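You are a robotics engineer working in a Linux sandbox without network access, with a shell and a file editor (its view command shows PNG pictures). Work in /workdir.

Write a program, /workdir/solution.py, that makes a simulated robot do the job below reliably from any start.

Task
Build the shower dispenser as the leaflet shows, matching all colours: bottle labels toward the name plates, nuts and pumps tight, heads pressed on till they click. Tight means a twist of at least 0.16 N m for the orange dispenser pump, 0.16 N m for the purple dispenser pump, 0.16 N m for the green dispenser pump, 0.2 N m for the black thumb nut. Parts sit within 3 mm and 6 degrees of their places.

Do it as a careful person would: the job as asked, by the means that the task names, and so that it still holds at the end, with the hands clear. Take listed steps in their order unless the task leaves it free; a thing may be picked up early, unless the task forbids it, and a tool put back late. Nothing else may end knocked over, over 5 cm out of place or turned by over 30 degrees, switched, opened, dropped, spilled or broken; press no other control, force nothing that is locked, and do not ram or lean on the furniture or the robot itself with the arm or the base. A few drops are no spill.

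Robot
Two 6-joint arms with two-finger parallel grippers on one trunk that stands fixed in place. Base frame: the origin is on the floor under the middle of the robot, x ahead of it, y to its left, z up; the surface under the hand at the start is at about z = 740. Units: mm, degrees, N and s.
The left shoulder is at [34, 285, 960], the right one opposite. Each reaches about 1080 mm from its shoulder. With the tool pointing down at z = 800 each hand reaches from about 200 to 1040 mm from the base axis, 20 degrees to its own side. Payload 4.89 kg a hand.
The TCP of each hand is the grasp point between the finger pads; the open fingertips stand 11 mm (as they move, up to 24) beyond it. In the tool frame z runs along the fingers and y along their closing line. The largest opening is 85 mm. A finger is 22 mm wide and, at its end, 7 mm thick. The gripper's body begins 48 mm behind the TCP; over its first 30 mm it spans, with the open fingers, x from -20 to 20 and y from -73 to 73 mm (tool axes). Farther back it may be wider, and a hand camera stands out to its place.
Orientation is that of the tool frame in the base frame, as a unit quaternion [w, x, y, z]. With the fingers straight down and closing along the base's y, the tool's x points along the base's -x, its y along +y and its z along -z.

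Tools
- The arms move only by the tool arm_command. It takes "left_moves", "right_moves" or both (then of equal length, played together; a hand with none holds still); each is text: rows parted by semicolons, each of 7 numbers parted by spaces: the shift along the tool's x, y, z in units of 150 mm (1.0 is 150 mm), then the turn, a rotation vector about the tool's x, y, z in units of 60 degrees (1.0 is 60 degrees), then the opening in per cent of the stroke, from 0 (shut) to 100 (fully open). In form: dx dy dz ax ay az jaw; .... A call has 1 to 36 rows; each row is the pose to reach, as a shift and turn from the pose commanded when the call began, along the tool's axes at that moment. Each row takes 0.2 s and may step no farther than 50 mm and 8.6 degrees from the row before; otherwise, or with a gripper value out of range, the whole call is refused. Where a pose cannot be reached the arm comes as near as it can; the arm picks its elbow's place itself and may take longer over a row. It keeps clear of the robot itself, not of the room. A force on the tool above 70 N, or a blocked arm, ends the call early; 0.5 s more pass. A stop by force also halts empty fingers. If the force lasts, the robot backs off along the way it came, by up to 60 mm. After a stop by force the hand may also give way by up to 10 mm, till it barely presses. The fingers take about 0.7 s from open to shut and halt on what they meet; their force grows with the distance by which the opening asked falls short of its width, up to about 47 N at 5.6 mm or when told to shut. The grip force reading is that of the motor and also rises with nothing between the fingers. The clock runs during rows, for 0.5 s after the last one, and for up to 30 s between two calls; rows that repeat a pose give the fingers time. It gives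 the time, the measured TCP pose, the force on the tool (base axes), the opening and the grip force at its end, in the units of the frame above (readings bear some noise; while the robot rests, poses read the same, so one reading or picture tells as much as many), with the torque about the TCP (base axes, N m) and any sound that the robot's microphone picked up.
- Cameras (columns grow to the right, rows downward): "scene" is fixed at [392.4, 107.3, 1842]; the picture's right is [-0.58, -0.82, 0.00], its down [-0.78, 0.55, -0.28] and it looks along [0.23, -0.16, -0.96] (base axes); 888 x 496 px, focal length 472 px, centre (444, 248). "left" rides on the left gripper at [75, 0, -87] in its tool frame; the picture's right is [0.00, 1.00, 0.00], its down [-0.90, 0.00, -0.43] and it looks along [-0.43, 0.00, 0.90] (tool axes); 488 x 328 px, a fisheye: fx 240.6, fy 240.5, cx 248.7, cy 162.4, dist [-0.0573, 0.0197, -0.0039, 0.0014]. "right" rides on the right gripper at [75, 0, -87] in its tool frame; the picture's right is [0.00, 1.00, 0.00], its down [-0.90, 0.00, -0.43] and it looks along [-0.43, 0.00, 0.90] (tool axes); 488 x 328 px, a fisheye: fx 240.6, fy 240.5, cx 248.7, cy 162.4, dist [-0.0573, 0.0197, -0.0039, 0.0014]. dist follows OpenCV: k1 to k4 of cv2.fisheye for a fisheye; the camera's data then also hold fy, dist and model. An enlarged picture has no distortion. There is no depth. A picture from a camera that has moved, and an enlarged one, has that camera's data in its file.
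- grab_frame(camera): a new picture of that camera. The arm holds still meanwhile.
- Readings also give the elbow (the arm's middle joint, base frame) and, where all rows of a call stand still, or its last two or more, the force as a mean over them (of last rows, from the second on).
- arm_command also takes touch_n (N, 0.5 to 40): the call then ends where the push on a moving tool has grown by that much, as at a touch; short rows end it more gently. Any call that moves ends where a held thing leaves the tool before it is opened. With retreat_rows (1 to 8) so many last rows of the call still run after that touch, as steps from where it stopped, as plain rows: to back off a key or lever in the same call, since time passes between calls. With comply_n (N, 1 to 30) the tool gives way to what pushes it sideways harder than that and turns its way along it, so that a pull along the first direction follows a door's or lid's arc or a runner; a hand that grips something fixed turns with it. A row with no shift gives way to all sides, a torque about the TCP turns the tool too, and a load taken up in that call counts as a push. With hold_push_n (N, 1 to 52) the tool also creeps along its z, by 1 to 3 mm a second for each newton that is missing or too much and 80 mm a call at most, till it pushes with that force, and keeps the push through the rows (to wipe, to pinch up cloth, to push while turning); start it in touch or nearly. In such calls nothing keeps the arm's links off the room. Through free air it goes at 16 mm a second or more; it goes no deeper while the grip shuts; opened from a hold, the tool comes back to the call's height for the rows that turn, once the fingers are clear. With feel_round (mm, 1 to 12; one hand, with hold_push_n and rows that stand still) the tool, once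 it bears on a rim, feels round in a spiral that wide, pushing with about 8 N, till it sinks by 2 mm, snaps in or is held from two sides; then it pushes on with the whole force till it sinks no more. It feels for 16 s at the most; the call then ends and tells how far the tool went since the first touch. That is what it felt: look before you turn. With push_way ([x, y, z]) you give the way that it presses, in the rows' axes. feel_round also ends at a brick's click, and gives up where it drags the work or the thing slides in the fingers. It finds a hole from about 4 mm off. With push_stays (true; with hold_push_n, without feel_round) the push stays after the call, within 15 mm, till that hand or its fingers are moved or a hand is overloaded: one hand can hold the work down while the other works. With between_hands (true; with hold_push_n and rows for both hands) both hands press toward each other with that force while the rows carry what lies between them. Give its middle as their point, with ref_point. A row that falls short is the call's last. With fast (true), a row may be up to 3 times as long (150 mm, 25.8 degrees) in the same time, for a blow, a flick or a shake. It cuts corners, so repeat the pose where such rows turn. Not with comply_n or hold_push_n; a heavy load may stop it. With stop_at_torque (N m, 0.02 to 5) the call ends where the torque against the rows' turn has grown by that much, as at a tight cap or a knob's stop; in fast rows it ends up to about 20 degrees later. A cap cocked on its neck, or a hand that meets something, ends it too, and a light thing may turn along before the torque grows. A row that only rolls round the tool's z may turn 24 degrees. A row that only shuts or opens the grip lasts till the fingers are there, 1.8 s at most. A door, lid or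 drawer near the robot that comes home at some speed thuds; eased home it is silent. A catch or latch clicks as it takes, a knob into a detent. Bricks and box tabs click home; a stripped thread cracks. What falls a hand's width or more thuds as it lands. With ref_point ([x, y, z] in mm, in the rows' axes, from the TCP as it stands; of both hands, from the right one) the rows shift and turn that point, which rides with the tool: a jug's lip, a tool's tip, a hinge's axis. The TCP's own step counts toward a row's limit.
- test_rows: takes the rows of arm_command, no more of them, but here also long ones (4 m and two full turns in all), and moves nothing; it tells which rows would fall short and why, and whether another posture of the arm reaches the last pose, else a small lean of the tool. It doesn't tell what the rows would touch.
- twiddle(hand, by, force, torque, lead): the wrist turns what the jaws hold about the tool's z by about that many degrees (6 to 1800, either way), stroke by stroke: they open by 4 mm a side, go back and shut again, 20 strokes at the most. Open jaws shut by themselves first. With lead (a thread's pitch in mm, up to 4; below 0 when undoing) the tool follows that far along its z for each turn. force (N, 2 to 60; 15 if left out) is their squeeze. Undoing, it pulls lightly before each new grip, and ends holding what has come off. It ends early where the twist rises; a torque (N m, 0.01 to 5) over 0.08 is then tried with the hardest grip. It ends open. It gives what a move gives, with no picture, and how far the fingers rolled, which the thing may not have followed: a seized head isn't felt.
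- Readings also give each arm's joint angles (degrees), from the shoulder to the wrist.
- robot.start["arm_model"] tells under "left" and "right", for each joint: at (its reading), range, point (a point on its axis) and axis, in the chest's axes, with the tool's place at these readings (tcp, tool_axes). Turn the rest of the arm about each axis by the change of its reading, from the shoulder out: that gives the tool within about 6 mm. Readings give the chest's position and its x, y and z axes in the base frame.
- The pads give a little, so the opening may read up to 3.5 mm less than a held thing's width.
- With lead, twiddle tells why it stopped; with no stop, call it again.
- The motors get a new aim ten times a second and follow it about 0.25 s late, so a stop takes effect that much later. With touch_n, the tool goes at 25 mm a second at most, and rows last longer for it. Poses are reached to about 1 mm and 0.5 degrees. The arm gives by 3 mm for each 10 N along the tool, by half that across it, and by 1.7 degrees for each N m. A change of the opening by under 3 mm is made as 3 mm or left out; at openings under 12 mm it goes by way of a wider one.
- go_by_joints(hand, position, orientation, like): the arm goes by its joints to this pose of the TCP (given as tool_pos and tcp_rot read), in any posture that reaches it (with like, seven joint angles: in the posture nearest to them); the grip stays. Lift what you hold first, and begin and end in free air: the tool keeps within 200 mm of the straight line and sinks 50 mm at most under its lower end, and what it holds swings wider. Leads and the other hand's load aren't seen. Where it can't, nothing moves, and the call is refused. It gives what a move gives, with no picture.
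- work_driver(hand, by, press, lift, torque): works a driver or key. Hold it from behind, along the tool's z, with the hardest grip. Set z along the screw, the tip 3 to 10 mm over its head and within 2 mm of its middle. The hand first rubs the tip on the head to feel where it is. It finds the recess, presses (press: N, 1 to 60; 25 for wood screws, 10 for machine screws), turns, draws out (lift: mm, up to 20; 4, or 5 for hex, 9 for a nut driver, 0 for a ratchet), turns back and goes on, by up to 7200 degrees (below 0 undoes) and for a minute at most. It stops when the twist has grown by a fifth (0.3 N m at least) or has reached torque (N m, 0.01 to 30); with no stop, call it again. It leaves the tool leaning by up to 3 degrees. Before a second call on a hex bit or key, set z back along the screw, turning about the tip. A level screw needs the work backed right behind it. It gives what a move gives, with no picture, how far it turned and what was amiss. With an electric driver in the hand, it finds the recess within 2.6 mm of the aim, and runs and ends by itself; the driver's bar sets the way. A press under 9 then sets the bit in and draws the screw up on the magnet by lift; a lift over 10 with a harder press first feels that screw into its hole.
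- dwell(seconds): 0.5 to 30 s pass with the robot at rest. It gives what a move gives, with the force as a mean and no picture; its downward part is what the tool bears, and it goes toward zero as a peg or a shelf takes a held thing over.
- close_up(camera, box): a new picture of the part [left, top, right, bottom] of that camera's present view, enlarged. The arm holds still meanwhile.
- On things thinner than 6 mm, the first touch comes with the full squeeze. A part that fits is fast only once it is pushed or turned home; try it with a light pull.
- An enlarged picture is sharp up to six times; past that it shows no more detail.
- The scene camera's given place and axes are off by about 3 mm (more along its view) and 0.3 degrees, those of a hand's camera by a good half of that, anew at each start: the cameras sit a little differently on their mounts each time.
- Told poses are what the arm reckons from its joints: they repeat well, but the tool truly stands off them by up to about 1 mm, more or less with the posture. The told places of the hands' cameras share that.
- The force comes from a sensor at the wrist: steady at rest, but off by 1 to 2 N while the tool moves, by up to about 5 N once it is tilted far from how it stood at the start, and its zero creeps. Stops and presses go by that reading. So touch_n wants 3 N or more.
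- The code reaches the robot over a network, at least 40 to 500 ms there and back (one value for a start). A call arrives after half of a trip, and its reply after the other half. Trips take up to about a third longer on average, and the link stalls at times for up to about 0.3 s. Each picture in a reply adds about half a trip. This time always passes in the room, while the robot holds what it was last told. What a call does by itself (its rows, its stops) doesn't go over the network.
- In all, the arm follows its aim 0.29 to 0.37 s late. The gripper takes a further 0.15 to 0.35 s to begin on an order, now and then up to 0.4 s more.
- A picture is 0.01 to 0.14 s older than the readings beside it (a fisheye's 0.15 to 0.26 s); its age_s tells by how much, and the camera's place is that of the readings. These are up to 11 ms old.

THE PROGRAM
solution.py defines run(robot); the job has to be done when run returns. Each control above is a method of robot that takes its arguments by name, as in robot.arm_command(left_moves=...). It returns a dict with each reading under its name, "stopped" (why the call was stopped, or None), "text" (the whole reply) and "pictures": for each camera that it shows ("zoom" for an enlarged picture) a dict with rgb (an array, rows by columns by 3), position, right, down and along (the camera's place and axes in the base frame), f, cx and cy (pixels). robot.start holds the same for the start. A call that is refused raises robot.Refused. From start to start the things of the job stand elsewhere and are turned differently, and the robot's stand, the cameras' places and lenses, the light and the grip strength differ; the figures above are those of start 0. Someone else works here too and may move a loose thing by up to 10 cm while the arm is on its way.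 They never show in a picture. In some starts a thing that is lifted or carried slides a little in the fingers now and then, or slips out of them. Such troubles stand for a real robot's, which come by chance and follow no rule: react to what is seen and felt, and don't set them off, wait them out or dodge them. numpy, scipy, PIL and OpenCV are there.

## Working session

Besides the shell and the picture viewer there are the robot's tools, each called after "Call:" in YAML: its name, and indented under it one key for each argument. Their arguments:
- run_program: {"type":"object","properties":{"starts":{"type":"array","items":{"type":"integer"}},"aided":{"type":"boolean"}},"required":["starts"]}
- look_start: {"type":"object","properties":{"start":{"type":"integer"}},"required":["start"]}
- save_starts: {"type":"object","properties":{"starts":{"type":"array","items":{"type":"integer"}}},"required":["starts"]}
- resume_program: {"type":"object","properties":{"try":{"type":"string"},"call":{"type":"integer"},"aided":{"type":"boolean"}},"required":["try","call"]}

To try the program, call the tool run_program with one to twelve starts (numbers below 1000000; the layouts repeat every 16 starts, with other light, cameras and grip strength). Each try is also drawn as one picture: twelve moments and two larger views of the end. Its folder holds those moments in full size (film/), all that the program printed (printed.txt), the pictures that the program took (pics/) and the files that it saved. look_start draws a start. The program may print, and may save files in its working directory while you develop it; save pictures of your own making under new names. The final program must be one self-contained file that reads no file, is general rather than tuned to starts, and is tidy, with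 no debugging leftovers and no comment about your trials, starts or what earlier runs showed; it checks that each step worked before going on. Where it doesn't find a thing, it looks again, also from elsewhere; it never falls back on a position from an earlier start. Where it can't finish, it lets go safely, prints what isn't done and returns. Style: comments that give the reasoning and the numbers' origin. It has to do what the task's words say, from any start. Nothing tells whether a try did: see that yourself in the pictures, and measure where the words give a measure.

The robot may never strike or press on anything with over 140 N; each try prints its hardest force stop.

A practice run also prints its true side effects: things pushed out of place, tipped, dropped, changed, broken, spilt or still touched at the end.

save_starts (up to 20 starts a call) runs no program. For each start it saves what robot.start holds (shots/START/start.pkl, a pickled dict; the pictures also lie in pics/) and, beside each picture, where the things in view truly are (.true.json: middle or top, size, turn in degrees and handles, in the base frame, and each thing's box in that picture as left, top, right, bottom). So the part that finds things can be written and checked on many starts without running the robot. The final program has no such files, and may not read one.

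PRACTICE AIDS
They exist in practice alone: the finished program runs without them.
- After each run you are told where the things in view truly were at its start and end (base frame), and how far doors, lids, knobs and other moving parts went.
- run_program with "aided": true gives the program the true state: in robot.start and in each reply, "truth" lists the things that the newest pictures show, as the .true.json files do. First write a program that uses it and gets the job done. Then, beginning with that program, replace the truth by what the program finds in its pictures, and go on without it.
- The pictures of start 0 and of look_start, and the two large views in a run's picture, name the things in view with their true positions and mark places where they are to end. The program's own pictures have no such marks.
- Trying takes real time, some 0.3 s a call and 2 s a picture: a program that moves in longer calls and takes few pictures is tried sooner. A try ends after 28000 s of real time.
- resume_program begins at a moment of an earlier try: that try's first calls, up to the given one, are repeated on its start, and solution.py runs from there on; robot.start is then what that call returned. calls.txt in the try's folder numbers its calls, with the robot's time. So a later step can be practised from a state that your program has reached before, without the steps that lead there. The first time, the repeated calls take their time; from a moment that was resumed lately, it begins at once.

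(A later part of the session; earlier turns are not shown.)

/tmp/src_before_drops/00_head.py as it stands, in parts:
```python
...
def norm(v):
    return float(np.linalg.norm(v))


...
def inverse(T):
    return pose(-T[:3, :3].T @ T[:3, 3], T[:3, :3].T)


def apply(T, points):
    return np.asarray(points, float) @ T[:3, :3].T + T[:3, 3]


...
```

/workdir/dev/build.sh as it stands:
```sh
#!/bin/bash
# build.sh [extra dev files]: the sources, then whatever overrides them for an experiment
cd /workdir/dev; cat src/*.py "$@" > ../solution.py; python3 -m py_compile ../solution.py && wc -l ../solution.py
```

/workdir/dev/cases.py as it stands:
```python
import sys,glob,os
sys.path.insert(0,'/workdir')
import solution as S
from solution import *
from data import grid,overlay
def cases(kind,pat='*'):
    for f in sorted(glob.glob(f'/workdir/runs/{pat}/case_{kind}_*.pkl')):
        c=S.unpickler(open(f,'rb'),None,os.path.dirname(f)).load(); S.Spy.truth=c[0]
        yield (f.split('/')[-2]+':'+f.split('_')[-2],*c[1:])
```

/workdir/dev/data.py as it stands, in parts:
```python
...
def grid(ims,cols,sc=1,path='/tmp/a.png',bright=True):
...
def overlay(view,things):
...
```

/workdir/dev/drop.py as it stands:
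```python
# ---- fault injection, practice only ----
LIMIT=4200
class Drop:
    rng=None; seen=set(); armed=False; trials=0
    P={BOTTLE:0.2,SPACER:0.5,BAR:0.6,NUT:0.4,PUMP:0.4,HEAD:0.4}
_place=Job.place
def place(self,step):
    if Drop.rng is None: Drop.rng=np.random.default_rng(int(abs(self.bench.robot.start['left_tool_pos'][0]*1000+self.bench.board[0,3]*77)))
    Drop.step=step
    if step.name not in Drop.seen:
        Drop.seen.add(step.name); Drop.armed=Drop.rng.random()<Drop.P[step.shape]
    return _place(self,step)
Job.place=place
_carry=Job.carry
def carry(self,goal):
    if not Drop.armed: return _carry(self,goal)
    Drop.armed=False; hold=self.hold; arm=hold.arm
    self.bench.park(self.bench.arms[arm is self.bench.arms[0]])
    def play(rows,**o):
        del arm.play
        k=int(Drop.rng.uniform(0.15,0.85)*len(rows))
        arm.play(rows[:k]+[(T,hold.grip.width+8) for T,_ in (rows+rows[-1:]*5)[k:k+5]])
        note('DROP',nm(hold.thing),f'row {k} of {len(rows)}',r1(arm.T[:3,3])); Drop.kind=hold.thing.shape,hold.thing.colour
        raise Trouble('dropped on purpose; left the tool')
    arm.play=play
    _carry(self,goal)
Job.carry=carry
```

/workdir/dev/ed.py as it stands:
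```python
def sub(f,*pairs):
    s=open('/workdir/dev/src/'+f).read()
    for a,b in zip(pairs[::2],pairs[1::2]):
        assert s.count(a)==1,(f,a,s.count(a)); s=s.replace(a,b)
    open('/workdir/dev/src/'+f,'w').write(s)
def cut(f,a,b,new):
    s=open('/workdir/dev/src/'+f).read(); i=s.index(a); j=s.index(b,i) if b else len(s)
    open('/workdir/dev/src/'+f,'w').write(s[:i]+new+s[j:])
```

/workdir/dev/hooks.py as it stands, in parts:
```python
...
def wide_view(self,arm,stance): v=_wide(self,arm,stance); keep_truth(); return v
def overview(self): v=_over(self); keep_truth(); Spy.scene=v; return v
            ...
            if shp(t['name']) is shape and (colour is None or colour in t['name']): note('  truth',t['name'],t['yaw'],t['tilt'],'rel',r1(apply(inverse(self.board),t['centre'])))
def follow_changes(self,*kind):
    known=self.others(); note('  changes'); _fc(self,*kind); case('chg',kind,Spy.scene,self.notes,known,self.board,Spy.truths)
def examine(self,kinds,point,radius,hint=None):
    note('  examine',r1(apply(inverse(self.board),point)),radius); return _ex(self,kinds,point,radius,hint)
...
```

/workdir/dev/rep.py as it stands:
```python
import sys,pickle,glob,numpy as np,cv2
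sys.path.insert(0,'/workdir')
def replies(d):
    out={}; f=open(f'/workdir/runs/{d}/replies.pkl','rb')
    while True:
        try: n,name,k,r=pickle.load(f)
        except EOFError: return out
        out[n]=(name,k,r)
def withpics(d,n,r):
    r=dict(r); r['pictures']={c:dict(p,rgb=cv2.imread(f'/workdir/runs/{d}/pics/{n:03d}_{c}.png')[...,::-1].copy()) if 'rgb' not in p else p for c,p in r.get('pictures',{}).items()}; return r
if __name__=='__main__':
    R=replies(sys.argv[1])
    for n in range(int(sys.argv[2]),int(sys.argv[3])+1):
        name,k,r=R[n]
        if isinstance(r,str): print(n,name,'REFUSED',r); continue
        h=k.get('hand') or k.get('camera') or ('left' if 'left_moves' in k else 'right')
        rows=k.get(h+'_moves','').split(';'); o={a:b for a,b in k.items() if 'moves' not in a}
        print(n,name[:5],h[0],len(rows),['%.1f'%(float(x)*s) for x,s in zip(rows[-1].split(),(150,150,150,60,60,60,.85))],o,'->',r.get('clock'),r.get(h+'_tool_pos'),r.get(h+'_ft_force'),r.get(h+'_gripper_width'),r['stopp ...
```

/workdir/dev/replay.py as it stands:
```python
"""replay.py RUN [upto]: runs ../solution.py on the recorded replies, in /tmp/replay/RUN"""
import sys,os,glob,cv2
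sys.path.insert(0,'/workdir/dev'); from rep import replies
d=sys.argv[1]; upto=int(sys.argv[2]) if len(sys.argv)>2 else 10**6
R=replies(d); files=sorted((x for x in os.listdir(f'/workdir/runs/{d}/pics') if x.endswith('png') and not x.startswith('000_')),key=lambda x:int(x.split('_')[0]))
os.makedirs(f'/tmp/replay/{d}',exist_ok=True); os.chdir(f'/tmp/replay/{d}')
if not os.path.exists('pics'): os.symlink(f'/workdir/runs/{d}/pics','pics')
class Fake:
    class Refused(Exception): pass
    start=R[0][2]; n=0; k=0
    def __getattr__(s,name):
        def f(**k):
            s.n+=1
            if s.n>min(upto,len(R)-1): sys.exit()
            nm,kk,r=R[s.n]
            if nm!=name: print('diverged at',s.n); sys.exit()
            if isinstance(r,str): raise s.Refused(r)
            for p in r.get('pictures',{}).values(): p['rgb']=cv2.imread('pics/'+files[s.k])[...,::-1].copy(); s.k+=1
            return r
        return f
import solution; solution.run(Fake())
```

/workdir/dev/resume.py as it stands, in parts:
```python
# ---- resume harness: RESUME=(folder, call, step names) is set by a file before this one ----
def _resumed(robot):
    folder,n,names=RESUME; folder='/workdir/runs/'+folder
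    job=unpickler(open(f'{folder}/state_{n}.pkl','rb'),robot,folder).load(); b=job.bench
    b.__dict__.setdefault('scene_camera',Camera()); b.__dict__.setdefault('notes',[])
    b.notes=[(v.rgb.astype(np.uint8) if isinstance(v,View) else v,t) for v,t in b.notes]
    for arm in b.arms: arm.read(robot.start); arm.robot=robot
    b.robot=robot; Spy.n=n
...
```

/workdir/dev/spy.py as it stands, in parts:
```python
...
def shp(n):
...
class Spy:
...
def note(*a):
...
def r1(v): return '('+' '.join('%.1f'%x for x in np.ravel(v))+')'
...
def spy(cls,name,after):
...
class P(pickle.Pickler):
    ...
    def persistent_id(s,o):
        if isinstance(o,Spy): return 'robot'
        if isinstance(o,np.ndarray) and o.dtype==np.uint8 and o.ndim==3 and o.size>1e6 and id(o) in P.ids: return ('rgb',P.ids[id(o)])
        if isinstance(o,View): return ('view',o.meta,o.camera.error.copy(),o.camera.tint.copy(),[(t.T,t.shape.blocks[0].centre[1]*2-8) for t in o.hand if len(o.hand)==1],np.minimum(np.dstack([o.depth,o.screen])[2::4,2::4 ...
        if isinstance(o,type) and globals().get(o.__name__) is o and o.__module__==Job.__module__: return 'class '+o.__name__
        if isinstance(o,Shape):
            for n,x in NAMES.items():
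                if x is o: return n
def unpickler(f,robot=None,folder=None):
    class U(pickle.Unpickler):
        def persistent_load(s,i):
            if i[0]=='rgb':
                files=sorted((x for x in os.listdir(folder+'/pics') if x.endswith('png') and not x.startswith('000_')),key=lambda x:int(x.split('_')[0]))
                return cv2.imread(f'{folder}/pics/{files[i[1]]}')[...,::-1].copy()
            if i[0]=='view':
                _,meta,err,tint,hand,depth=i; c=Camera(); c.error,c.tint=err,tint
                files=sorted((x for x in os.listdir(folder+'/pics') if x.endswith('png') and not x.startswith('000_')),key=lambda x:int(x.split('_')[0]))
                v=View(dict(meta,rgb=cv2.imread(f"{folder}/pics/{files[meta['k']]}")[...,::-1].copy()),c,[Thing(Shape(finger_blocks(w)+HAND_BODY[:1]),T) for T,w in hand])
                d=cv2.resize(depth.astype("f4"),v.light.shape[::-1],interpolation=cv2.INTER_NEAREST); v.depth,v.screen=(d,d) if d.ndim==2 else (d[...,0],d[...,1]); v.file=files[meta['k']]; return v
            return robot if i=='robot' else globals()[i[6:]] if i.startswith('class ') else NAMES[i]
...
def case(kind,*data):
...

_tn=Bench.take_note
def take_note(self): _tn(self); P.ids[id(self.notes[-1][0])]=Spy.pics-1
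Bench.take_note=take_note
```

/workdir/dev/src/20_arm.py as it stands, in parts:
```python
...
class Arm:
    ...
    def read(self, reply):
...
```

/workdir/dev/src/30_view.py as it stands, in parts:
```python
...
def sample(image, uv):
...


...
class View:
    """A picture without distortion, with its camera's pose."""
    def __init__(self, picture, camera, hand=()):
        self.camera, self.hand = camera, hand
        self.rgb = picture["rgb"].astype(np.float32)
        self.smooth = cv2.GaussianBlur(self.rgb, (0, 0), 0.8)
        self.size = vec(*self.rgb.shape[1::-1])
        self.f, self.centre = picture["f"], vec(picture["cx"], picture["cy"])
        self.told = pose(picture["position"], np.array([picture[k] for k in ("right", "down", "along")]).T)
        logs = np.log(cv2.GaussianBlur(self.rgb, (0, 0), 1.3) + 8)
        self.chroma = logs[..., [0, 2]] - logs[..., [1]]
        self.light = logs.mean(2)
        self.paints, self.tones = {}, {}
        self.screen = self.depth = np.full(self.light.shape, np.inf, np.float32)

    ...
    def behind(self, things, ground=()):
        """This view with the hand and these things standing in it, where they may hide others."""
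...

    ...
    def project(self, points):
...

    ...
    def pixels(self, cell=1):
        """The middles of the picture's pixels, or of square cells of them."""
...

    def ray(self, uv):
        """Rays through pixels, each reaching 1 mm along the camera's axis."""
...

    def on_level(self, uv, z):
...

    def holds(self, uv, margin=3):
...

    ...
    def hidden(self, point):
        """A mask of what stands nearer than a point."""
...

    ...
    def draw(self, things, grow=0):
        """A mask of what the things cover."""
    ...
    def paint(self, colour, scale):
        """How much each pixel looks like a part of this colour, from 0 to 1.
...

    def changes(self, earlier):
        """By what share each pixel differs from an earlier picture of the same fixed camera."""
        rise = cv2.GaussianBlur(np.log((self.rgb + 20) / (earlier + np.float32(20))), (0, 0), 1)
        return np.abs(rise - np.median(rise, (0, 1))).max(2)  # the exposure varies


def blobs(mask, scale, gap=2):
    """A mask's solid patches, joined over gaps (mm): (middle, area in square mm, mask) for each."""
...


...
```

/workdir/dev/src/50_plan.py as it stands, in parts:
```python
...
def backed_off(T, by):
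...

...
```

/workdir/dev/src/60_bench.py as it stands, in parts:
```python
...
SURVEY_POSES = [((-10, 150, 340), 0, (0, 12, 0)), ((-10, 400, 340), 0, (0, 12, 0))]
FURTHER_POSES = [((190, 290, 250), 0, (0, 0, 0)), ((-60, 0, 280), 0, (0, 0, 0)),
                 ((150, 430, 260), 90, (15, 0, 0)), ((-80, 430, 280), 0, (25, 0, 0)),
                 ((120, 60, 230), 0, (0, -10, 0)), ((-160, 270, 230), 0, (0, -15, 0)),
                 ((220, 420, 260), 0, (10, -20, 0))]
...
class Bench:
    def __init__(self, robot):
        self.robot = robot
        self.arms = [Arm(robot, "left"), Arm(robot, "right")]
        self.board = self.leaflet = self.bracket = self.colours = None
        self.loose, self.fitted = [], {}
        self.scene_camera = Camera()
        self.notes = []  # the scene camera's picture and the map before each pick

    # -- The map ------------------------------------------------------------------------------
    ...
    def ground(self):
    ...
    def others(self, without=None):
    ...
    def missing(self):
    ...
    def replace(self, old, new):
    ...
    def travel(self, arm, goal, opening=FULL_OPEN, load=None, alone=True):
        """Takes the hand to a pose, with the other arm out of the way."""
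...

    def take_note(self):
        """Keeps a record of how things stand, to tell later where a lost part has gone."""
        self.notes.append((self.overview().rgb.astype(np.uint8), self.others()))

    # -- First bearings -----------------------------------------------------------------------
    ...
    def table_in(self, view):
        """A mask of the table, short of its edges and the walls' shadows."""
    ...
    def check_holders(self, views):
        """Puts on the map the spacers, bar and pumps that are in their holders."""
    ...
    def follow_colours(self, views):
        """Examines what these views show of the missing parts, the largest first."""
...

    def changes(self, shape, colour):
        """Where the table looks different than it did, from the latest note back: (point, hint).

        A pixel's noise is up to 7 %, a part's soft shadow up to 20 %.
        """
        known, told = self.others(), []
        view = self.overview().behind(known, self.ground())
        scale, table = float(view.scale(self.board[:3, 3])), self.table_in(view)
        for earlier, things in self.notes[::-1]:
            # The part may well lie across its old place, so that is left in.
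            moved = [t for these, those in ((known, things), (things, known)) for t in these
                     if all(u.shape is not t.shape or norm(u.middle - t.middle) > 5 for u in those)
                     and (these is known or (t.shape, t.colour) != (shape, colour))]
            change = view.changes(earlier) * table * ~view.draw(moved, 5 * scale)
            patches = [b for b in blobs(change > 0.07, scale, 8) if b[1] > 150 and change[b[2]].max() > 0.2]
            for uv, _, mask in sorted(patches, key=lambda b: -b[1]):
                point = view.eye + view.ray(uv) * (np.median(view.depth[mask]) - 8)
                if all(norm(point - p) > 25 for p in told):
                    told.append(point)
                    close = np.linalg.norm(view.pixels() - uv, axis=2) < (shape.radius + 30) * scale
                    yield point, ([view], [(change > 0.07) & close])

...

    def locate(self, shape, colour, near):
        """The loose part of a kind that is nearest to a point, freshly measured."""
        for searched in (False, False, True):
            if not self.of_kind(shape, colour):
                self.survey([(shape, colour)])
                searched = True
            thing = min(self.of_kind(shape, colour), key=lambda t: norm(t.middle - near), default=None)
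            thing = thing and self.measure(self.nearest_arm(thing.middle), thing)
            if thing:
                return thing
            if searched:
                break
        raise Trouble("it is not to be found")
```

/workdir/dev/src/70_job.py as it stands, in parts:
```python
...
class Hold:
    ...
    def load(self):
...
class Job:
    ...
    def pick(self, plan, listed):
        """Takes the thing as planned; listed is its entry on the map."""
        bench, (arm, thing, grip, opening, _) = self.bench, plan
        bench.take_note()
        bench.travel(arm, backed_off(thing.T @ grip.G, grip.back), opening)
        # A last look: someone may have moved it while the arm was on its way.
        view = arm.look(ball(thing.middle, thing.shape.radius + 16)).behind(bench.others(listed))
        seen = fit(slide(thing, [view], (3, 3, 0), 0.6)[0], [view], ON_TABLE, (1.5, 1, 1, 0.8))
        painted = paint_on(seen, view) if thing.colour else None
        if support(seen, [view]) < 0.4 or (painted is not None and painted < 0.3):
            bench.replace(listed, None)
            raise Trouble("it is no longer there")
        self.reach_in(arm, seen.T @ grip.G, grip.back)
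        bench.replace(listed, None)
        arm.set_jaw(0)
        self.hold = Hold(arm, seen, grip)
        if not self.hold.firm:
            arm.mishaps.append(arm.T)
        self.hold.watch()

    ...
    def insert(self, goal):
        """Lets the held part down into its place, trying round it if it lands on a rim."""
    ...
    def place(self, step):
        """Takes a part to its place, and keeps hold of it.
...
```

```bash
cd /workdir; cat runs/024_start101/printed.txt; grep -n "=====\|!" runs/024_start101/dev.txt | head -40
```

```text
right spacer: the left arm did not arrive: stopped in row 5 (left hand): the held thing left the tool; the commanded pose is now the measured one
left spacer: the left arm did not arrive: stopped in row 5 (left hand): the held thing left the tool; the commanded pose is now the measured one
lock bar: the left arm did not arrive: stopped in row 11 (left hand): the held thing left the tool; the commanded pose is now the measured one
lock bar: it does not go in
left nut: no way for the left arm
The dispenser is built.
clock 2368.3 calls 743
22:  76    206 ===== orange bottle
32: 104    279 ===== purple bottle
42: 133    352 ===== green bottle
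52: 161    430 ===== right spacer
58: 179    477   ! carry the left arm did not arrive: stopped in row 5 (left hand): the held thing left the tool; the commanded pose is now the measured one
63: 195    513 ===== left spacer
69: 212    554   ! carry the left arm did not arrive: stopped in row 5 (left hand): the held thing left the tool; the commanded pose is now the measured one
74: 228    590 ===== right spacer
83: 256    669 ===== left spacer
92: 284    741 ===== lock bar
98: 301    782   ! carry the left arm did not arrive: stopped in row 11 (left hand): the held thing left the tool; the commanded pose is now the measured one
100: 307    793   ! inspect it is not in its place
110: 331    864 ===== lock bar
119: 341    909 ===== lock bar
176: 428   1052   ! insert it does not go in
180: 435   1073 ===== lock bar
189: 462   1135 ===== left nut
194: 470   1161   ! pick no way for the left arm
195: 470   1161   ! move_aside no way for the left arm
196: 470   1161   ! rearrange no way for the left arm
197: 470   1161 ===== right nut
210: 500   1388 ===== left nut
220: 520   1444 ===== left nut
233: 550   1670 ===== orange pump
243: 585   1828 ===== purple pump
253: 615   1971 ===== green pump
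263: 644   2104 ===== orange head
276: 676   2184 ===== purple head
289: 709   2276 ===== green head
```

```bash
cd /workdir; sed -n 92,220p runs/024_start101/dev.txt | cut -c1-170 | grep -v "watch w .*  sup" | head -110; cd dev; cat > /tmp/t.py <<'E'
import sys,glob
sys.path.insert(0,'/workdir/dev')
from cases import *
ims=[]
for tag,sh,c,v,n,l,r,h in cases('rec','024_start99'):
    if tag.endswith(('0120','0134')):
        ims+=[overlay(x,[r]) if r else x.rgb for x in v]+[np.dstack([x.paint(c,1.)*255*~x.hidden(n)]*3) for x in v]
grid(ims,4,0.7)
E
python3 /tmp/t.py
```

```text
 284    741 ===== lock bar
 288    749 measure left -bar (639.5 10.1 764.9) yaw -0.1 tilt 0.0 | err (-0.5 0.1 -0.1) dyaw -0.1 ttilt 0 sup 0.87
 288    749 plan left w 40 open 56 tip (0.0 0.0 1.0) yaw/lean -90 0 -> -90 0
 292    758 measure_seat (779.1 10.2 848.9) yaw -0.0 vs nominal (0.0 0.0 0.0) sup 0.80
 301    782    . arm_ l [779.1, 11.2, 922.0] F [-0.3, -0.1, 0.4] w 18.4 heard: thud
 301    782   ! carry the left arm did not arrive: stopped in row 11 (left hand): the held thing left the tool; the commanded pose is now the measured one
 307    793 recognise no -bar at (779.1 10.2 852.9)
 307    793   ! inspect it is not in its place
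 321    828 recognise no -bar at (640.0 10.3 764.9)
 321    828 measure left None sup 0.15
 321    828   changes
 323    837   examine (-96.3 -2.6 11.0) 127.74973903938162
 327    846 recognise no -bar at (638.6 7.7 759.9) cpu 10.1
 327    846   examine (-13.0 -3.5 15.9) 127.74973903938162
 331    864 recognise -bar (725.9 9.2 758.5) yaw 179.3 tilt 15.0 | err (-0.1 0.2 0.5) dyaw 0.3 ttilt 15 sup 0.85 cpu 11.0
 331    864 survey loose 9 missing [] cpu 25.9
 331    864   truth dispenser lock bar -91.0 15 rel (-9.0 -1.0 9.1)
 331    864 ===== lock bar
 335    883 measure right -bar (725.7 9.0 758.5) yaw 179.3 tilt 14.8 | err (-0.3 0.0 0.5) dyaw 0.3 ttilt 15 sup 0.90
 335    883 plan none
 335    883 plan none
 335    883 move_aside 0 False
 335    883 plan none
 335    883 move_aside 2 False
 335    883 plan_shove left at (720.4 147.1 775.6) way (-2.1 -172.0 0.0) yaw -1 lean (0.0 0.0 0.0)
 341    909 shove True
 341    909 ===== lock bar
 346    923 measure right -bar (716.1 -148.6 752.9) yaw 179.3 tilt 0.0 | err (0.1 0.4 -0.1) dyaw 0.3 ttilt 0 sup 0.72
 346    923 plan right w 40 open 56 tip (0.0 0.0 2.5) yaw/lean 89 0 -> 90 0
 350    933 measure_seat (780.1 9.4 848.9) yaw -0.2 vs nominal (0.0 0.0 0.0) sup 0.81
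 362    959    . arm_ r [780.7, 8.4, 904.0] F [-0.6, 0.4, -2.8] w 40.0 
 362    959 lower 29.9
 366    965    . arm_ r [781.9, 9.8, 903.0] F [-1.2, 0.9, 0.4] w 40.0 
 366    965 lower 28.9
 370    971    . arm_ r [781.1, 10.7, 902.9] F [-0.2, 1.3, -0.3] w 40.0 
 370    971 lower 28.8
 374    976    . arm_ r [778.7, 9.5, 903.3] F [0.1, 0.7, -2.3] w 40.0 
 374    976 lower 29.2
 378    982    . arm_ r [778.6, 9.6, 902.8] F [-0.2, 0.0, -2.2] w 40.0 
 378    982 lower 28.7
 382    988    . arm_ r [779.7, 7.4, 902.9] F [-0.7, 0.7, -2.2] w 40.0 
 382    988 lower 28.8
 386    994    . arm_ r [781.3, 7.6, 902.8] F [-0.7, 0.4, -2.4] w 40.0 
 386    994 lower 28.7
 390    999    . arm_ r [782.9, 8.6, 902.7] F [-0.7, -0.4, -2.6] w 40.0 
 390    999 lower 28.6
 394   1005    . arm_ r [782.8, 11.2, 902.3] F [-1.3, 0.5, -0.4] w 40.0 
 394   1005 lower 28.2
 396   1007 watch w 40.0 SLIP (0.2 0.0) (1.5) sup 0.78 -bar (782.9 11.5 885.5) yaw 179.9 tilt 1.3 | err (-0.1 0.5 -0.5) dyaw -0.1 ttilt 1
 398   1011    . arm_ r [780.9, 10.6, 902.7] F [-0.5, 0.5, -2.1] w 40.0 
 398   1011 lower 28.6
 402   1016    . arm_ r [779.1, 11.0, 902.4] F [-0.7, -0.3, -1.7] w 40.0 
 402   1016 lower 28.3
 406   1022    . arm_ r [778.4, 10.4, 902.6] F [0.0, 0.5, -2.1] w 40.0 
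 406   1022 lower 28.5
 408   1024 watch w 40.0 SLIP (0.0 -0.0) (0.0) sup 0.74 -bar (777.5 11.3 885.2) yaw 179.9 tilt 0.3 | err (-0.5 0.3 -0.8) dyaw -0.1 ttilt 1
 410   1028    . arm_ r [777.5, 8.5, 902.4] F [-0.6, 0.4, -2.9] w 40.0 
 410   1028 lower 28.3
 412   1030 watch w 40.0 SLIP (0.0 -0.0) (0.0) sup 0.75 -bar (777.3 9.2 885.0) yaw 179.8 tilt 0.3 | err (0.3 0.2 -1.0) dyaw -0.2 ttilt 1
 414   1034    . arm_ r [777.8, 7.7, 901.9] F [-0.5, 0.6, -0.5] w 40.0 
 414   1034 lower 27.8
 416   1035 watch w 40.0 SLIP (0.0 -0.0) (0.0) sup 0.73 -bar (777.8 8.1 884.6) yaw 179.8 tilt 0.2 | err (-0.2 0.1 -1.4) dyaw -0.2 ttilt 1
 418   1039    . arm_ r [780.1, 6.0, 902.1] F [-0.5, 0.2, -2.5] w 40.0 
 418   1039 lower 28.0
 420   1041 watch w 40.0 SLIP (0.0 -0.0) (0.0) sup 0.72 -bar (779.6 6.9 884.4) yaw 179.8 tilt 0.2 | err (-0.4 -0.1 -0.6) dyaw -0.2 ttilt 1
 422   1045    . arm_ r [780.7, 6.2, 901.2] F [-0.9, 0.3, -0.8] w 40.0 
 422   1045 lower 27.1
 424   1047 watch w 40.0 SLIP (0.2 0.0) (1.5) sup 0.79 -bar (780.7 6.4 883.5) yaw 179.5 tilt 1.7 | err (-0.3 -0.6 -1.5) dyaw -0.5 ttilt 1
 426   1051    . arm_ r [782.5, 6.3, 901.6] F [-0.6, 0.3, -0.7] w 40.0 
 426   1051 lower 27.5
 428   1052 watch w 40.0 SLIP (0.0 -0.0) (0.0) sup 0.76 -bar (782.9 7.7 884.1) yaw 179.8 tilt 0.2 | err (-0.1 -0.3 -0.9) dyaw -0.2 ttilt 0
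 428   1052   ! insert it does not go in
 430   1057 watch w 40.0 SLIP (0.0 -0.0) (0.0) sup 0.75 -bar (716.4 -149.1 903.3) yaw 179.4 tilt 0.4 | err (0.4 -0.1 -0.7) dyaw 0.4 ttilt 0
 433   1069    . arm_ r [715.9, -150.1, 773.0] F [-1.1, 0.9, 0.7] w 40.0 
 433   1069 lower -1.1
 435   1073 ===== lock bar
 439   1082 measure right -bar (715.6 -148.5 752.9) yaw 179.2 tilt 0.0 | err (-0.4 0.5 -0.1) dyaw 0.2 ttilt 0 sup 0.85
 439   1082 plan right w 40 open 56 tip (0.0 0.0 2.5) yaw/lean 89 0 -> 90 0
 443   1091 measure_seat (780.2 9.3 848.9) yaw -0.3 vs nominal (0.0 0.0 0.0) sup 0.75
 456   1122    . arm_ r [780.4, 9.5, 874.3] F [-1.0, 0.4, 0.1] w 40.0 
 456   1122 lower -0.1
 462   1135 inspect lock bar: high 0.1 turned -0.1 -bar (780.2 9.5 853.0) yaw -0.4 tilt 0.2 | err (0.2 -0.5 -0.0) dyaw -0.4 ttilt 0 sup 0.77 paint 
 462   1135 ===== left nut
 467   1150 recognise bla-nut (555.0 282.2 752.0) yaw 155.1 tilt 90.6 | err (-0.0 0.2 -0.0) ttilt 90 sup 0.69 cpu 2.4
 467   1150 measure left bla-nut (555.0 282.2 752.0) yaw 155.1 tilt 90.6 | err (-0.0 0.2 -0.0) ttilt 90 sup 0.69 cpu 2.7
 467   1150 plan none
 467   1150 plan left w 26 open 42 tip (0.6 0.4 7.7) yaw/lean 8 61 -> 2 30
 470   1161   ! pick no way for the left arm
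 470   1161   ! move_aside no way for the left arm
 470   1161   ! rearrange no way for the left arm
 470   1161 ===== right nut
 474   1169 recognise bla-nut (652.6 -318.6 756.9) yaw -45.5 tilt 0.3 | err (-0.4 0.4 0.9) ttilt 0 sup 0.67 cpu 2.8
 474   1169 measure right bla-nut (652.7 -318.4 755.9) yaw -36.4 tilt 0.0 | err (-0.3 0.6 -0.1) ttilt 0 sup 0.67 cpu 3.1
 474   1169 plan right w 26 open 42 tip (0.0 0.0 3.0) yaw/lean -6 0 -> -0 0
 478   1182 measure_seat (779.7 -94.4 856.9) yaw -0.3 vs nominal (-0.1 0.3 0.0) sup 0.67
 491   1212    . arm_ r [779.7, -94.6, 891.1] F [0.1, 0.5, -0.1] w 24.0 
 491   1212 lower 0.3
 492   1277    . twid r [779.1, -94.7, 887.8] F [-0.5, 0.9, -1.1] w 35.9 fingers rolled: 1040.0|strokes: 7
 493   1341    . twid r [778.6, -95.3, 885.1] F [-0.5, 0.6, -0.4] w 35.9 fingers rolled: 900.0|strokes: 6
 494   1378    . twid r [779.3, -94.6, 884.7] F [-0.2, 0.1, -0.5] w 35.9 fingers rolled: 241.0|strokes: 4|stopped: the twist at the wrist rose to the torque asked for
 500   1388 inspect right nut: high 0.5 turned 0.0 bla-nut (778.9 -94.3 864.4) yaw 2.8 tilt 0.2 | err (-0.1 0.7 0.4) ttilt 0 sup 0.76 paint [0.97, 0.97]
 500   1388 ===== left nut
 505   1402 recognise bla-nut (554.9 282.0 752.2) yaw 176.8 tilt 90.7 | err (-0.1 0.0 0.2) ttilt 90 sup 0.69 cpu 2.5
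 505   1402 measure left bla-nut (554.9 282.0 752.2) yaw 176.8 tilt 90.7 | err (-0.1 0.0 0.2) ttilt 90 sup 0.69 cpu 2.9
 505   1402 plan none
 505   1402 plan left w 26 open 42 tip (4.2 0.8 13.4) yaw/lean 7 31 -> 11 60
 515   1427 watch w 24.0 SLIP (-0.3 -0.1) (0.4) sup 0.68 bla-nut (625.5 299.9 906.3) yaw 179.9 tilt 0.4 | err (-0.5 -0.1 -0.7) ttilt 0
 518   1440    . arm_ l [641.1, 303.1, 774.4] F [1.1, 1.5, -0.3] w 24.0 
 518   1440 lower -0.4
 520   1444 move_aside 0 True
```

View /tmp/a.png

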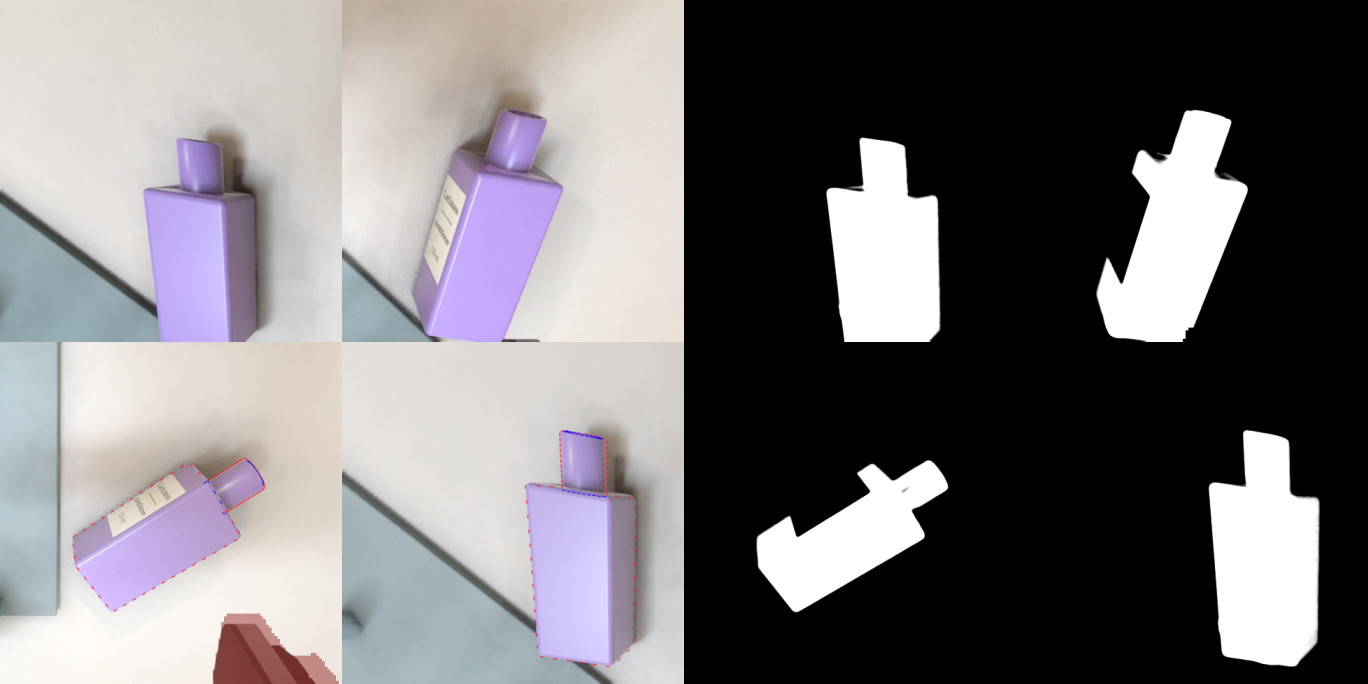

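```bash
cd /workdir/dev; cat > /tmp/t.py <<'E'
import sys,glob
sys.path.insert(0,'/workdir/dev')
from cases import *
from rep import replies
d='024_start101'; R=replies(d); files=sorted((x for x in os.listdir(f'/workdir/runs/{d}/pics') if x.endswith('png') and not x.startswith('000_')),key=lambda x:int(x.split('_')[0]))
ims=[]
for n,(nm_,k,r) in enumerate(R):
    if n in (290,292,348,350,364,424,441,443) and not isinstance(r,str):
        for p in r['pictures'].values(): ims.append(cv2.imread(f'/workdir/runs/{d}/pics/'+files[p['k']])[...,::-1])
        print(n,[(t['name'][:12],t['centre'],t['tilt']) for t in r.get('truth',[]) if any(w in t['name'] for w in('bottle','spacer','bracket','bar'))])
grid(ims,4,0.8)
E
python3 /tmp/t.py
```

```text
Traceback (most recent call last):
  File "/tmp/t.py", line 7, in <module>
    for n,(nm_,k,r) in enumerate(R):
          ^^^^^^^^^
TypeError: cannot unpack non-iterable int object
```

```bash
cd /workdir/dev; sed -i 's/in enumerate(R):/in R.items():/' /tmp/t.py; python3 /tmp/t.py
```

```text
290 [('orange dispe', [780.0, 68.0, 814.0], 0), ('purple dispe', [779.0, 10.0, 814.0], 0), ('green dispen', [780.0, -49.0, 814.0], 0), ('dispenser sp', [780.0, 113.0, 801.0], 0), ('dispenser sp', [780.0, -94.0, 801.0], 0), ('dispenser lo', [640.0, 10.0, 765.0], 0), ('dispenser br', [780.0, 10.0, 809.0], 0)]
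292 [('orange dispe', [780.0, 68.0, 814.0], 0), ('purple dispe', [779.0, 10.0, 814.0], 0), ('green dispen', [780.0, -49.0, 814.0], 0), ('dispenser sp', [780.0, 113.0, 801.0], 0), ('dispenser sp', [780.0, -94.0, 801.0], 0), ('dispenser lo', [640.0, 10.0, 765.0], 0), ('dispenser br', [780.0, 10.0, 809.0], 0)]
348 [('orange dispe', [780.0, 67.0, 814.0], 0), ('purple dispe', [782.0, -4.0, 818.0], 15), ('green dispen', [780.0, -53.0, 815.0], 5), ('dispenser sp', [780.0, 113.0, 801.0], 0), ('dispenser sp', [780.0, -94.0, 801.0], 0), ('dispenser lo', [716.0, -149.0, 753.0], 0), ('dispenser br', [780.0, 9.0, 809.0], 0)]
350 [('orange dispe', [780.0, 67.0, 814.0], 0), ('purple dispe', [782.0, -4.0, 818.0], 15), ('green dispen', [780.0, -53.0, 815.0], 5), ('dispenser sp', [780.0, 113.0, 801.0], 0), ('dispenser sp', [780.0, -94.0, 801.0], 0), ('dispenser lo', [716.0, -149.0, 753.0], 0), ('dispenser br', [780.0, 9.0, 809.0], 0)]
364 [('orange dispe', [780.0, 67.0, 814.0], 0), ('purple dispe', [782.0, -3.0, 818.0], 14), ('green dispen', [780.0, -53.0, 815.0], 4), ('dispenser sp', [780.0, 113.0, 801.0], 0), ('dispenser sp', [780.0, -94.0, 801.0], 0), ('dispenser lo', [780.0, 9.0, 887.0], 0), ('dispenser br', [780.0, 9.0, 809.0], 0)]
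424 [('orange dispe', [780.0, 67.0, 814.0], 0), ('purple dispe', [781.0, -1.0, 817.0], 11), ('green dispen', [780.0, -50.0, 814.0], 1), ('dispenser sp', [780.0, 113.0, 801.0], 0), ('dispenser sp', [780.0, -94.0, 801.0], 0), ('dispenser lo', [781.0, 7.0, 885.0], 1), ('dispenser br', [780.0, 9.0, 809.0], 0)]
441 [('orange dispe', [780.0, 67.0, 814.0], 0), ('purple dispe', [781.0, 0.0, 817.0], 10), ('green dispen', [780.0, -49.0, 814.0], 1), ('dispenser sp', [780.0, 113.0, 801.0], 0), ('dispenser sp', [780.0, -94.0, 801.0], 0), ('dispenser lo', [716.0, -149.0, 753.0], 0), ('dispenser br', [780.0, 9.0, 809.0], 0)]
443 [('orange dispe', [780.0, 67.0, 814.0], 0), ('purple dispe', [781.0, 0.0, 817.0], 10), ('green dispen', [780.0, -49.0, 814.0], 1), ('dispenser sp', [780.0, 113.0, 801.0], 0), ('dispenser sp', [780.0, -94.0, 801.0], 0), ('dispenser lo', [716.0, -149.0, 753.0], 0), ('dispenser br', [780.0, 9.0, 809.0], 0)]
```

```bash
cd /workdir/dev; cp -r src /tmp/src_024; cat > /tmp/e.py <<'E'
from ed import *
sub('30_view.py',
'''        self.camera, self.hand = camera, hand
''','''        self.picture, self.camera, self.hand = picture, camera, hand
''',
'''    def changes(self, earlier):
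        """By what share each pixel differs from an earlier picture of the same fixed camera."""
        rise = cv2.GaussianBlur(np.log((self.rgb + 20) / (earlier + np.float32(20))), (0, 0), 1)
        return np.abs(rise - np.median(rise, (0, 1))).max(2)  # the exposure varies
''','''    def changes(self, earlier, level):
        """By what share each pixel differs from an earlier view of a level from about the same place."""
        uv = earlier.project(self.on_level(self.pixels(), level))
        rise = cv2.GaussianBlur(np.log((self.rgb + 20) / (sample(earlier.rgb, uv) + 20)), (0, 0), 1)
        return np.abs(rise - np.median(rise, (0, 1))).max(2) * earlier.holds(uv)  # the exposure varies
''')
sub('60_bench.py',
'''        self.notes = []  # the scene camera's picture and the map before each pick
''','''        self.notes = []  # earlier pictures of the table, each with its camera and the map of its time
''',
'''    def take_note(self):
        """Keeps a record of how things stand, to tell later where a lost part has gone."""
        self.notes.append((self.overview().rgb.astype(np.uint8), self.others()))
''','''    def take_note(self, *views):
        """Keeps a record of how things stand, to tell later where a lost part has gone."""
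        self.notes += [(view.picture, view.camera, self.others()) for view in views]
''')
cut('60_bench.py','    def changes(self, shape, colour):','    def locate(self, shape, colour, near):','''    def changes(self, view, shape, colour):
        """Where a view shows the table different than it was, from the latest note back.

        Gives points, each with a hint. A pixel's noise is up to 7 %, a soft shadow up to 20 %.
        """
        known = self.others()
        view = view.behind(known, self.ground())
        scale, table = float(view.scale(self.board[:3, 3])), self.table_in(view)
        for picture, camera, things in self.notes[::-1]:
            if camera is not view.camera or norm(view.told[:3, 3] - picture["position"]) > 5:
                continue
            # The part may well lie across its old place, so that is left in.
            moved = [t for these, those in ((known, things), (things, known)) for t in these
                     if all(u.shape is not t.shape or norm(u.middle - t.middle) > 5 for u in those)
                     and (these is known or (t.shape, t.colour) != (shape, colour))]
            change = view.changes(View(picture, camera), self.floor) * table * ~view.draw(moved, 5 * scale)
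            patches = [b for b in blobs(change > 0.07, scale, 8) if b[1] > 150 and change[b[2]].max() > 0.2]
            for uv, _, mask in sorted(patches, key=lambda b: -b[1]):
                close = np.linalg.norm(view.pixels() - uv, axis=2) < (shape.radius + 30) * scale
                yield view.eye + view.ray(uv) * (np.median(view.depth[mask]) - 8), ([view], [(change > 0.07) & close])

    def follow_changes(self, shape, colour, views):
        """Seeks a part where the table has changed, at up to five new places a view.

        The bracket's edges can pass for bare metal, but with a support under 0.6.
        """
        best, most, tried = None, 0.0, []
        for view in views:
            fresh = (c for c in self.changes(view, shape, colour) if all(norm(c[0] - p) > 25 for p in tried))
            for point, hint in itertools.islice(fresh, 5):
                tried.append(point)
                best, most = max((best, most), self.examine([(shape, colour)], point, shape.radius + 8, hint),
                                 key=lambda find: find[1])
                if most > (0 if colour else 0.62):
                    return self.replace(None, best)
        return self.replace(None, best)

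    def survey(self, wanted):
        """Looks the table over; goes on in further ways while a wanted kind is missing."""
        views = [self.wide_view(arm, stance) for arm in self.arms[::-1] for stance in SURVEY_POSES]
        self.check_holders(views)
        self.follow_colours(views)
        for kind in wanted:
            if self.notes and kind in self.missing():  # a parked arm may hide it from the scene camera
                self.follow_changes(*kind, [self.overview(), *views])
        for stance, arm in itertools.product(FURTHER_POSES, self.arms[::-1]):
            if any(colour and (shape, colour) in self.missing() for shape, colour in wanted):
                self.follow_colours([self.wide_view(arm, stance)])
        self.take_note(*views)

''')
sub('70_job.py','''        bench.take_note()
        bench.travel(arm, backed_off(thing''','''        bench.take_note(bench.overview())
        bench.travel(arm, backed_off(thing''','''            bench.take_note()
''','''            bench.take_note(bench.overview())
''')
E
PYTHONPATH=. python3 /tmp/e.py; python3 - <<'E'
import re
s=open('/workdir/dev/hooks.py').read()
s=s.replace('''_tn=Bench.take_note
def take_note(self): _tn(self); P.ids[id(self.notes[-1][0])]=Spy.pics-1
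Bench.take_note=take_note
''','')
s=s.replace('''def follow_changes(self,*kind):
    known=self.others(); note('  changes'); _fc(self,*kind); case('chg',kind,Spy.scene,self.notes,known,self.board,Spy.truths)''','''def follow_changes(self,shape,colour,views):
    note('  changes'); case('chg',(shape,colour),[(v.picture,v.camera,v.hand) for v in views],self,Spy.truths); return _fc(self,shape,colour,views)''')
open('/workdir/dev/hooks.py','w').write(s)
s=open('/workdir/dev/spy.py').read()
s=s.replace('''        if isinstance(o,np.ndarray) and o.dtype==np.uint8 and o.ndim==3 and o.size>1e6 and id(o) in P.ids: return ('rgb',P.ids[id(o)])
''','''        if isinstance(o,dict) and 'rgb' in o and 'k' in o: return ('pic',{k:v for k,v in o.items() if k!='rgb'})
''')
s=s.replace('''            if i[0]=='rgb':
''','''            if i[0]=='pic':
                files=sorted((x for x in os.listdir(folder+'/pics') if x.endswith('png') and not x.startswith('000_')),key=lambda x:int(x.split('_')[0]))
                return dict({k:v for k,v in i[1].items() if k!='k'},rgb=cv2.imread(f"{folder}/pics/{files[i[1]['k']]}")[...,::-1].copy())
            if i[0]=='rgb':
''')
open('/workdir/dev/spy.py','w').write(s)
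E
grep -n "=====\|changes\|!" ../runs/024_start107/dev.txt | head -20; ./build.sh spy.py hooks.py; cat t_chg.py
```

```text
22:  75    184 ===== orange bottle
32: 102    249 ===== purple bottle
42: 130    318 ===== green bottle
52: 159    392 ===== right spacer
61: 188    468 ===== left spacer
67: 206    511   ! carry the left arm did not arrive: stopped in row 11 (left hand): the held thing left the tool; the commanded pose is now the measured one
72: 226    549   changes
78: 232    565 ===== left spacer
83: 250    614   changes
93: 274    680   changes
99: 280    697 ===== left spacer
104: 298    745   changes
114: 322    810   changes
120: 328    826 ===== left spacer
125: 346    875   changes
135: 370    941   changes
141: 376    958 ===== left spacer
146: 394   1006   changes
156: 418   1070   changes
162: 424   1087 ===== left spacer
2485 ../solution.py
import sys; sys.path.insert(0,'/workdir/dev')
from cases import *
for tag,kind,now,notes,known,board,truths in cases('chg',sys.argv[1]):
    if len(sys.argv)>2 and sys.argv[2] not in tag: continue
    e=notes[-1][0]; ch=now.changes(e); print(tag,now.eye,now.scale(board[:3,3]))
    uv=now.project(apply(board,[(x,y,z) for x in(-165,165) for y in (-390,390) for z in (0,120)])); a=np.maximum(uv.min(0)-10,0).astype(int); b=(uv.max(0)+10).astype(int)
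    cut=lambda x:x[a[1]:b[1],a[0]:b[0]]
    grid([cut(e),cut(now.rgb),cut(np.dstack([np.clip(ch*600,0,255)]*3))],2,2.2); break
```

```bash
cd /workdir/dev; grep -l "changes" ../runs/024_*/dev.txt | while read f; do echo $f $(grep changes $f | awk '{print $1}' | head -4); done; rm -rf /tmp/replay/024_start107; time python3 replay.py 024_start107 227; ls /tmp/replay/024_start107 | grep chg
cat > t_chg.py <<'E'
import sys; sys.path.insert(0,'/workdir/dev')
from cases import *
d='/tmp/replay/'+sys.argv[1] if os.path.exists('/tmp/replay/'+sys.argv[1]) else '/workdir/runs/'+sys.argv[1]
for f in sorted(glob.glob(d+'/case_chg*')):
    if len(sys.argv)>2 and sys.argv[2] not in f: continue
    truth,kind,vs_,b,truths=S.unpickler(open(f,'rb'),None,d).load(); ims=[]
    print(f,[(t['name'],r1(apply(inverse(b.board),t['centre']))) for t in truths if shp(t['name']) is kind[0]])
    for p,cam,hand in vs_:
        v=View(p,cam,hand); im=v.rgb.copy(); out=[]
        for point,(_,(m,)) in b.changes(v,*kind):
            out.append(r1(apply(inverse(b.board),point))); im[m]=im[m]*.5+(128,0,0)
        print('  ',out); ims.append(cv2.resize(im,None,fx=488/im.shape[1],fy=488/im.shape[1]))
        e=[n for n in b.notes if n[1] is cam and norm(v.told[:3,3]-n[0]['position'])<5][-1]
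        ims.append(cv2.resize(np.dstack([np.clip(v.changes(View(*e[:2]),b.floor)*600,0,255)]*3),None,fx=488/im.shape[1],fy=488/im.shape[1]))
    grid(ims,4,0.75); break
E
python3 t_chg.py 024_start107
```

```text
../runs/024_start101/dev.txt 321
../runs/024_start104/dev.txt 413 450 487 566
../runs/024_start107/dev.txt 226 250 274 298
../runs/024_start112/dev.txt 495
Traceback (most recent call last):
  File "/workdir/solution.py", line 2367, in f
    try: r=old(*a,**k)
           ~~~^^^^^^^^
  File "/workdir/solution.py", line 1839, in survey
    self.take_note(*views)
    ~~~~~~~~~~~~~~^^^^^^^^
TypeError: take_note() takes 1 positional argument but 5 were given

clock 183.8 calls 75
real	0m14.531s
user	0m14.373s
sys	0m0.463s
```

```bash
cd /workdir/dev; grep -n "take_note" spy.py hooks.py resume.py drop.py dry.py mc.py
```

```text
spy.py:102:_tn=Bench.take_note
spy.py:103:def take_note(self): _tn(self); P.ids[id(self.notes[-1][0])]=Spy.pics-1
spy.py:104:Bench.take_note=take_note
dry.py:76:    b.take_bearings=bearings; b.survey=survey; b.take_note=lambda:[b.park(a) for a in b.arms]
```

```bash
cd /workdir/dev; sed -i '102,104d' spy.py; sed -i 's/b.take_note=lambda:\[b.park(a) for a in b.arms\]/b.take_note=lambda *v:0; b.overview=lambda:[b.park(a) for a in b.arms]/' dry.py; grep -n "def follow_changes" -A2 spy.py hooks.py;  ./build.sh spy.py hooks.py; rm -rf /tmp/replay/024_start107; time python3 replay.py 024_start107 227; ls /tmp/replay/024_start107 | grep chg; python3 t_chg.py 024_start107
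```

```text
hooks.py:45:def follow_changes(self,shape,colour,views):
hooks.py-46-    note('  changes'); case('chg',(shape,colour),[(v.picture,v.camera,v.hand) for v in views],self,Spy.truths); return _fc(self,shape,colour,views)
hooks.py-47-def examine(self,kinds,point,radius,hint=None):
2482 ../solution.py
left spacer: the left arm did not arrive: stopped in row 11 (left hand): the held thing left the tool; the commanded pose is now the measured one
real	0m32.721s
user	0m32.587s
sys	0m0.492s
```

```bash
cd /workdir/dev; tail -8 /tmp/replay/024_start107/dev.txt | cut -c1-200;  sed -n 66,78p ../runs/024_start107/dev.txt | cut -c1-200
```

```text
 197    492 measure_seat (680.5 113.9 754.1) yaw -0.2 vs nominal (-0.1 0.5 0.0) sup 0.83
 205    507 watch w 14.8  sup 0.77 -spacer (635.4 319.9 796.6) yaw 6.6 tilt 0.3 | err (0.4 -0.1 0.6) ttilt 0
 206    511    . arm_ l [655.9, 226.8, 992.7] F [-0.1, 0.3, -0.3] w 0.0 heard: thud
 206    511   ! carry the left arm did not arrive: stopped in row 11 (left hand): the held thing left the tool; the commanded pose is now the measured one
 222    542 recognise no -spacer at (634.7 239.9 796.6)
 222    542 measure left None sup 0.29
 226    549 recognise no -spacer at (634.6 319.9 796.6)
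 226    549 measure left None sup 0.30
 206    511    . arm_ l [655.9, 226.8, 992.7] F [-0.1, 0.3, -0.3] w 0.0 heard: thud
 206    511   ! carry the left arm did not arrive: stopped in row 11 (left hand): the held thing left the tool; the commanded pose is now the measured one
 222    542 recognise no -spacer at (634.7 239.9 796.6)
 222    542 measure left None sup 0.29
 226    549 recognise no -spacer at (634.6 319.9 796.6)
 226    549 measure left None sup 0.30
 226    549   changes
 228    556   examine (36.6 102.8 56.0) 56.088460154178364
 232    565 recognise no -spacer at (671.4 112.7 805.1) cpu 13.0
 232    565 survey loose 9 missing ['-spacer'] cpu 17.8
 232    565   truth dispenser spacer tube -85.0 0 rel (8.4 271.1 46.9)
 232    565   truth dispenser spacer tube -152.0 0 rel (45.1 -103.9 51.9)
 232    565 ===== left spacer
```

```bash
cd /workdir/dev; (python3 replay.py 024_start107 229 & python3 replay.py 024_start112 498; wait) >/dev/null; python3 replay.py 024_start101 324 > /dev/null;  python3 t_chg.py 024_start112; python3 t_chg.py 024_start101; cp /tmp/a.png /tmp/b.png; python3 t_chg.py 024_start107
```

```text
/tmp/replay/024_start112/case_chg_0497_62.pkl [('orange pump head', '(38.8 60.7 147.0)'), ('purple pump head', '(153.5 -246.7 8.0)'), ('green pump head', '(-23.5 -252.7 8.0)')]
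   ['(-174.1 -201.9 7.1)', '(-186.6 114.8 2.3)', '(-129.3 5.8 11.6)', '(-186.8 114.6 2.2)', '(-129.6 8.5 11.3)', '(-191.6 114.7 8.3)', '(-129.4 9.1 11.4)', '(-191.7 113.7 8.2)', '(-129.6 3.7 11.4)', '(-189.3 287.6 7.4)', '(-186.6 115.2 2.3)', '(-173.6 -178.0 7.2)', '(-129.8 7.1 11.1)', '(-188.2 289.4 8.3)', '(-62.1 349.7 15.2)', '(-186.5 114.7 2.4)', '(-136.0 68.6 15.9)', '(-186.9 289.4 9.4)', '(-62.3 349.4 15.0)', '(-185.6 118.5 3.1)', '(-170.6 -260.4 3.8)', '(-173.3 -40.7 5.3)']
   ['(-61.9 -10.0 9.3)', '(25.5 -105.0 13.6)', '(13.2 94.4 15.7)', '(-73.9 -340.1 8.9)', '(103.5 -227.9 10.8)', '(102.0 -292.3 10.5)', '(-169.7 91.9 2.4)', '(-87.5 -127.0 9.2)']
   ['(114.4 -312.9 84.0)', '(106.2 -297.9 11.1)', '(82.8 -365.0 71.6)']
   ['(-88.5 296.9 9.2)', '(9.2 62.0 12.2)', '(-85.0 165.9 7.9)', '(-62.9 -24.8 9.2)', '(-20.7 241.3 8.9)', '(26.9 -113.5 14.0)']
   ['(-148.3 307.3 7.0)', '(-41.6 408.5 2.1)', '(-105.4 188.0 8.7)', '(42.8 134.9 11.8)', '(-13.0 332.7 9.2)', '(-5.6 251.0 8.7)']
/tmp/replay/024_start101/case_chg_0323_33.pkl [('dispenser lock bar', '(-9.0 -1.0 9.1)')]
   ['(-96.1 -2.5 11.1)', '(-13.2 -3.7 15.9)', '(-96.1 -2.5 11.1)', '(-11.2 0.1 14.3)', '(29.8 -98.9 91.5)', '(-96.1 -1.9 11.1)', '(-10.3 -2.9 13.4)', '(-96.3 -2.8 11.0)', '(-11.6 -1.3 16.5)', '(-96.1 -2.4 11.1)', '(-11.4 -1.6 16.6)', '(-96.1 -1.0 11.1)', '(-10.6 -1.2 13.2)', '(17.6 283.0 13.4)', '(68.0 235.0 10.7)', '(-96.6 -2.6 10.9)', '(-10.1 0.4 17.1)', '(-38.7 317.5 5.7)', '(74.3 237.6 9.3)', '(-101.6 33.8 12.4)', '(-12.1 -4.0 12.7)', '(-40.1 315.8 5.1)', '(80.6 239.6 7.9)']
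   ['(-90.7 -11.8 10.6)', '(-3.1 -11.9 13.1)', '(63.5 -115.5 13.4)', '(-91.0 -10.9 10.5)', '(-4.2 -9.9 12.7)', '(63.8 -115.0 13.4)', '(-91.4 -12.7 10.5)', '(-8.7 -12.9 10.9)']
   ['(42.0 -135.4 14.1)']
   ['(-92.1 10.9 10.1)', '(-8.4 8.1 11.2)', '(-24.2 323.4 8.6)', '(-92.8 11.3 10.6)', '(-5.6 11.6 12.0)', '(42.2 61.8 131.9)', '(-24.6 325.3 8.5)', '(36.1 -0.3 132.1)', '(-72.4 63.0 11.6)', '(-9.0 5.7 10.9)', '(-38.7 303.0 6.3)']
   ['(-8.0 330.8 9.0)', '(-6.8 250.9 8.3)', '(-8.9 330.5 8.8)', '(-8.1 250.1 8.5)', '(-30.2 336.2 10.2)', '(-97.3 202.1 7.6)', '(8.9 254.0 8.7)']
/tmp/replay/024_start107/case_chg_0228_28.pkl [('dispenser spacer tube', '(8.4 271.1 46.9)'), ('dispenser spacer tube', '(45.1 -103.9 51.9)')]
   ['(38.8 98.8 41.8)']
   ['(10.5 -93.0 15.1)']
   []
   ['(-18.5 288.3 7.3)', '(119.4 199.9 6.6)', '(40.9 93.8 21.2)']
   ['(-10.9 309.6 6.2)', '(88.5 216.6 8.1)']
```

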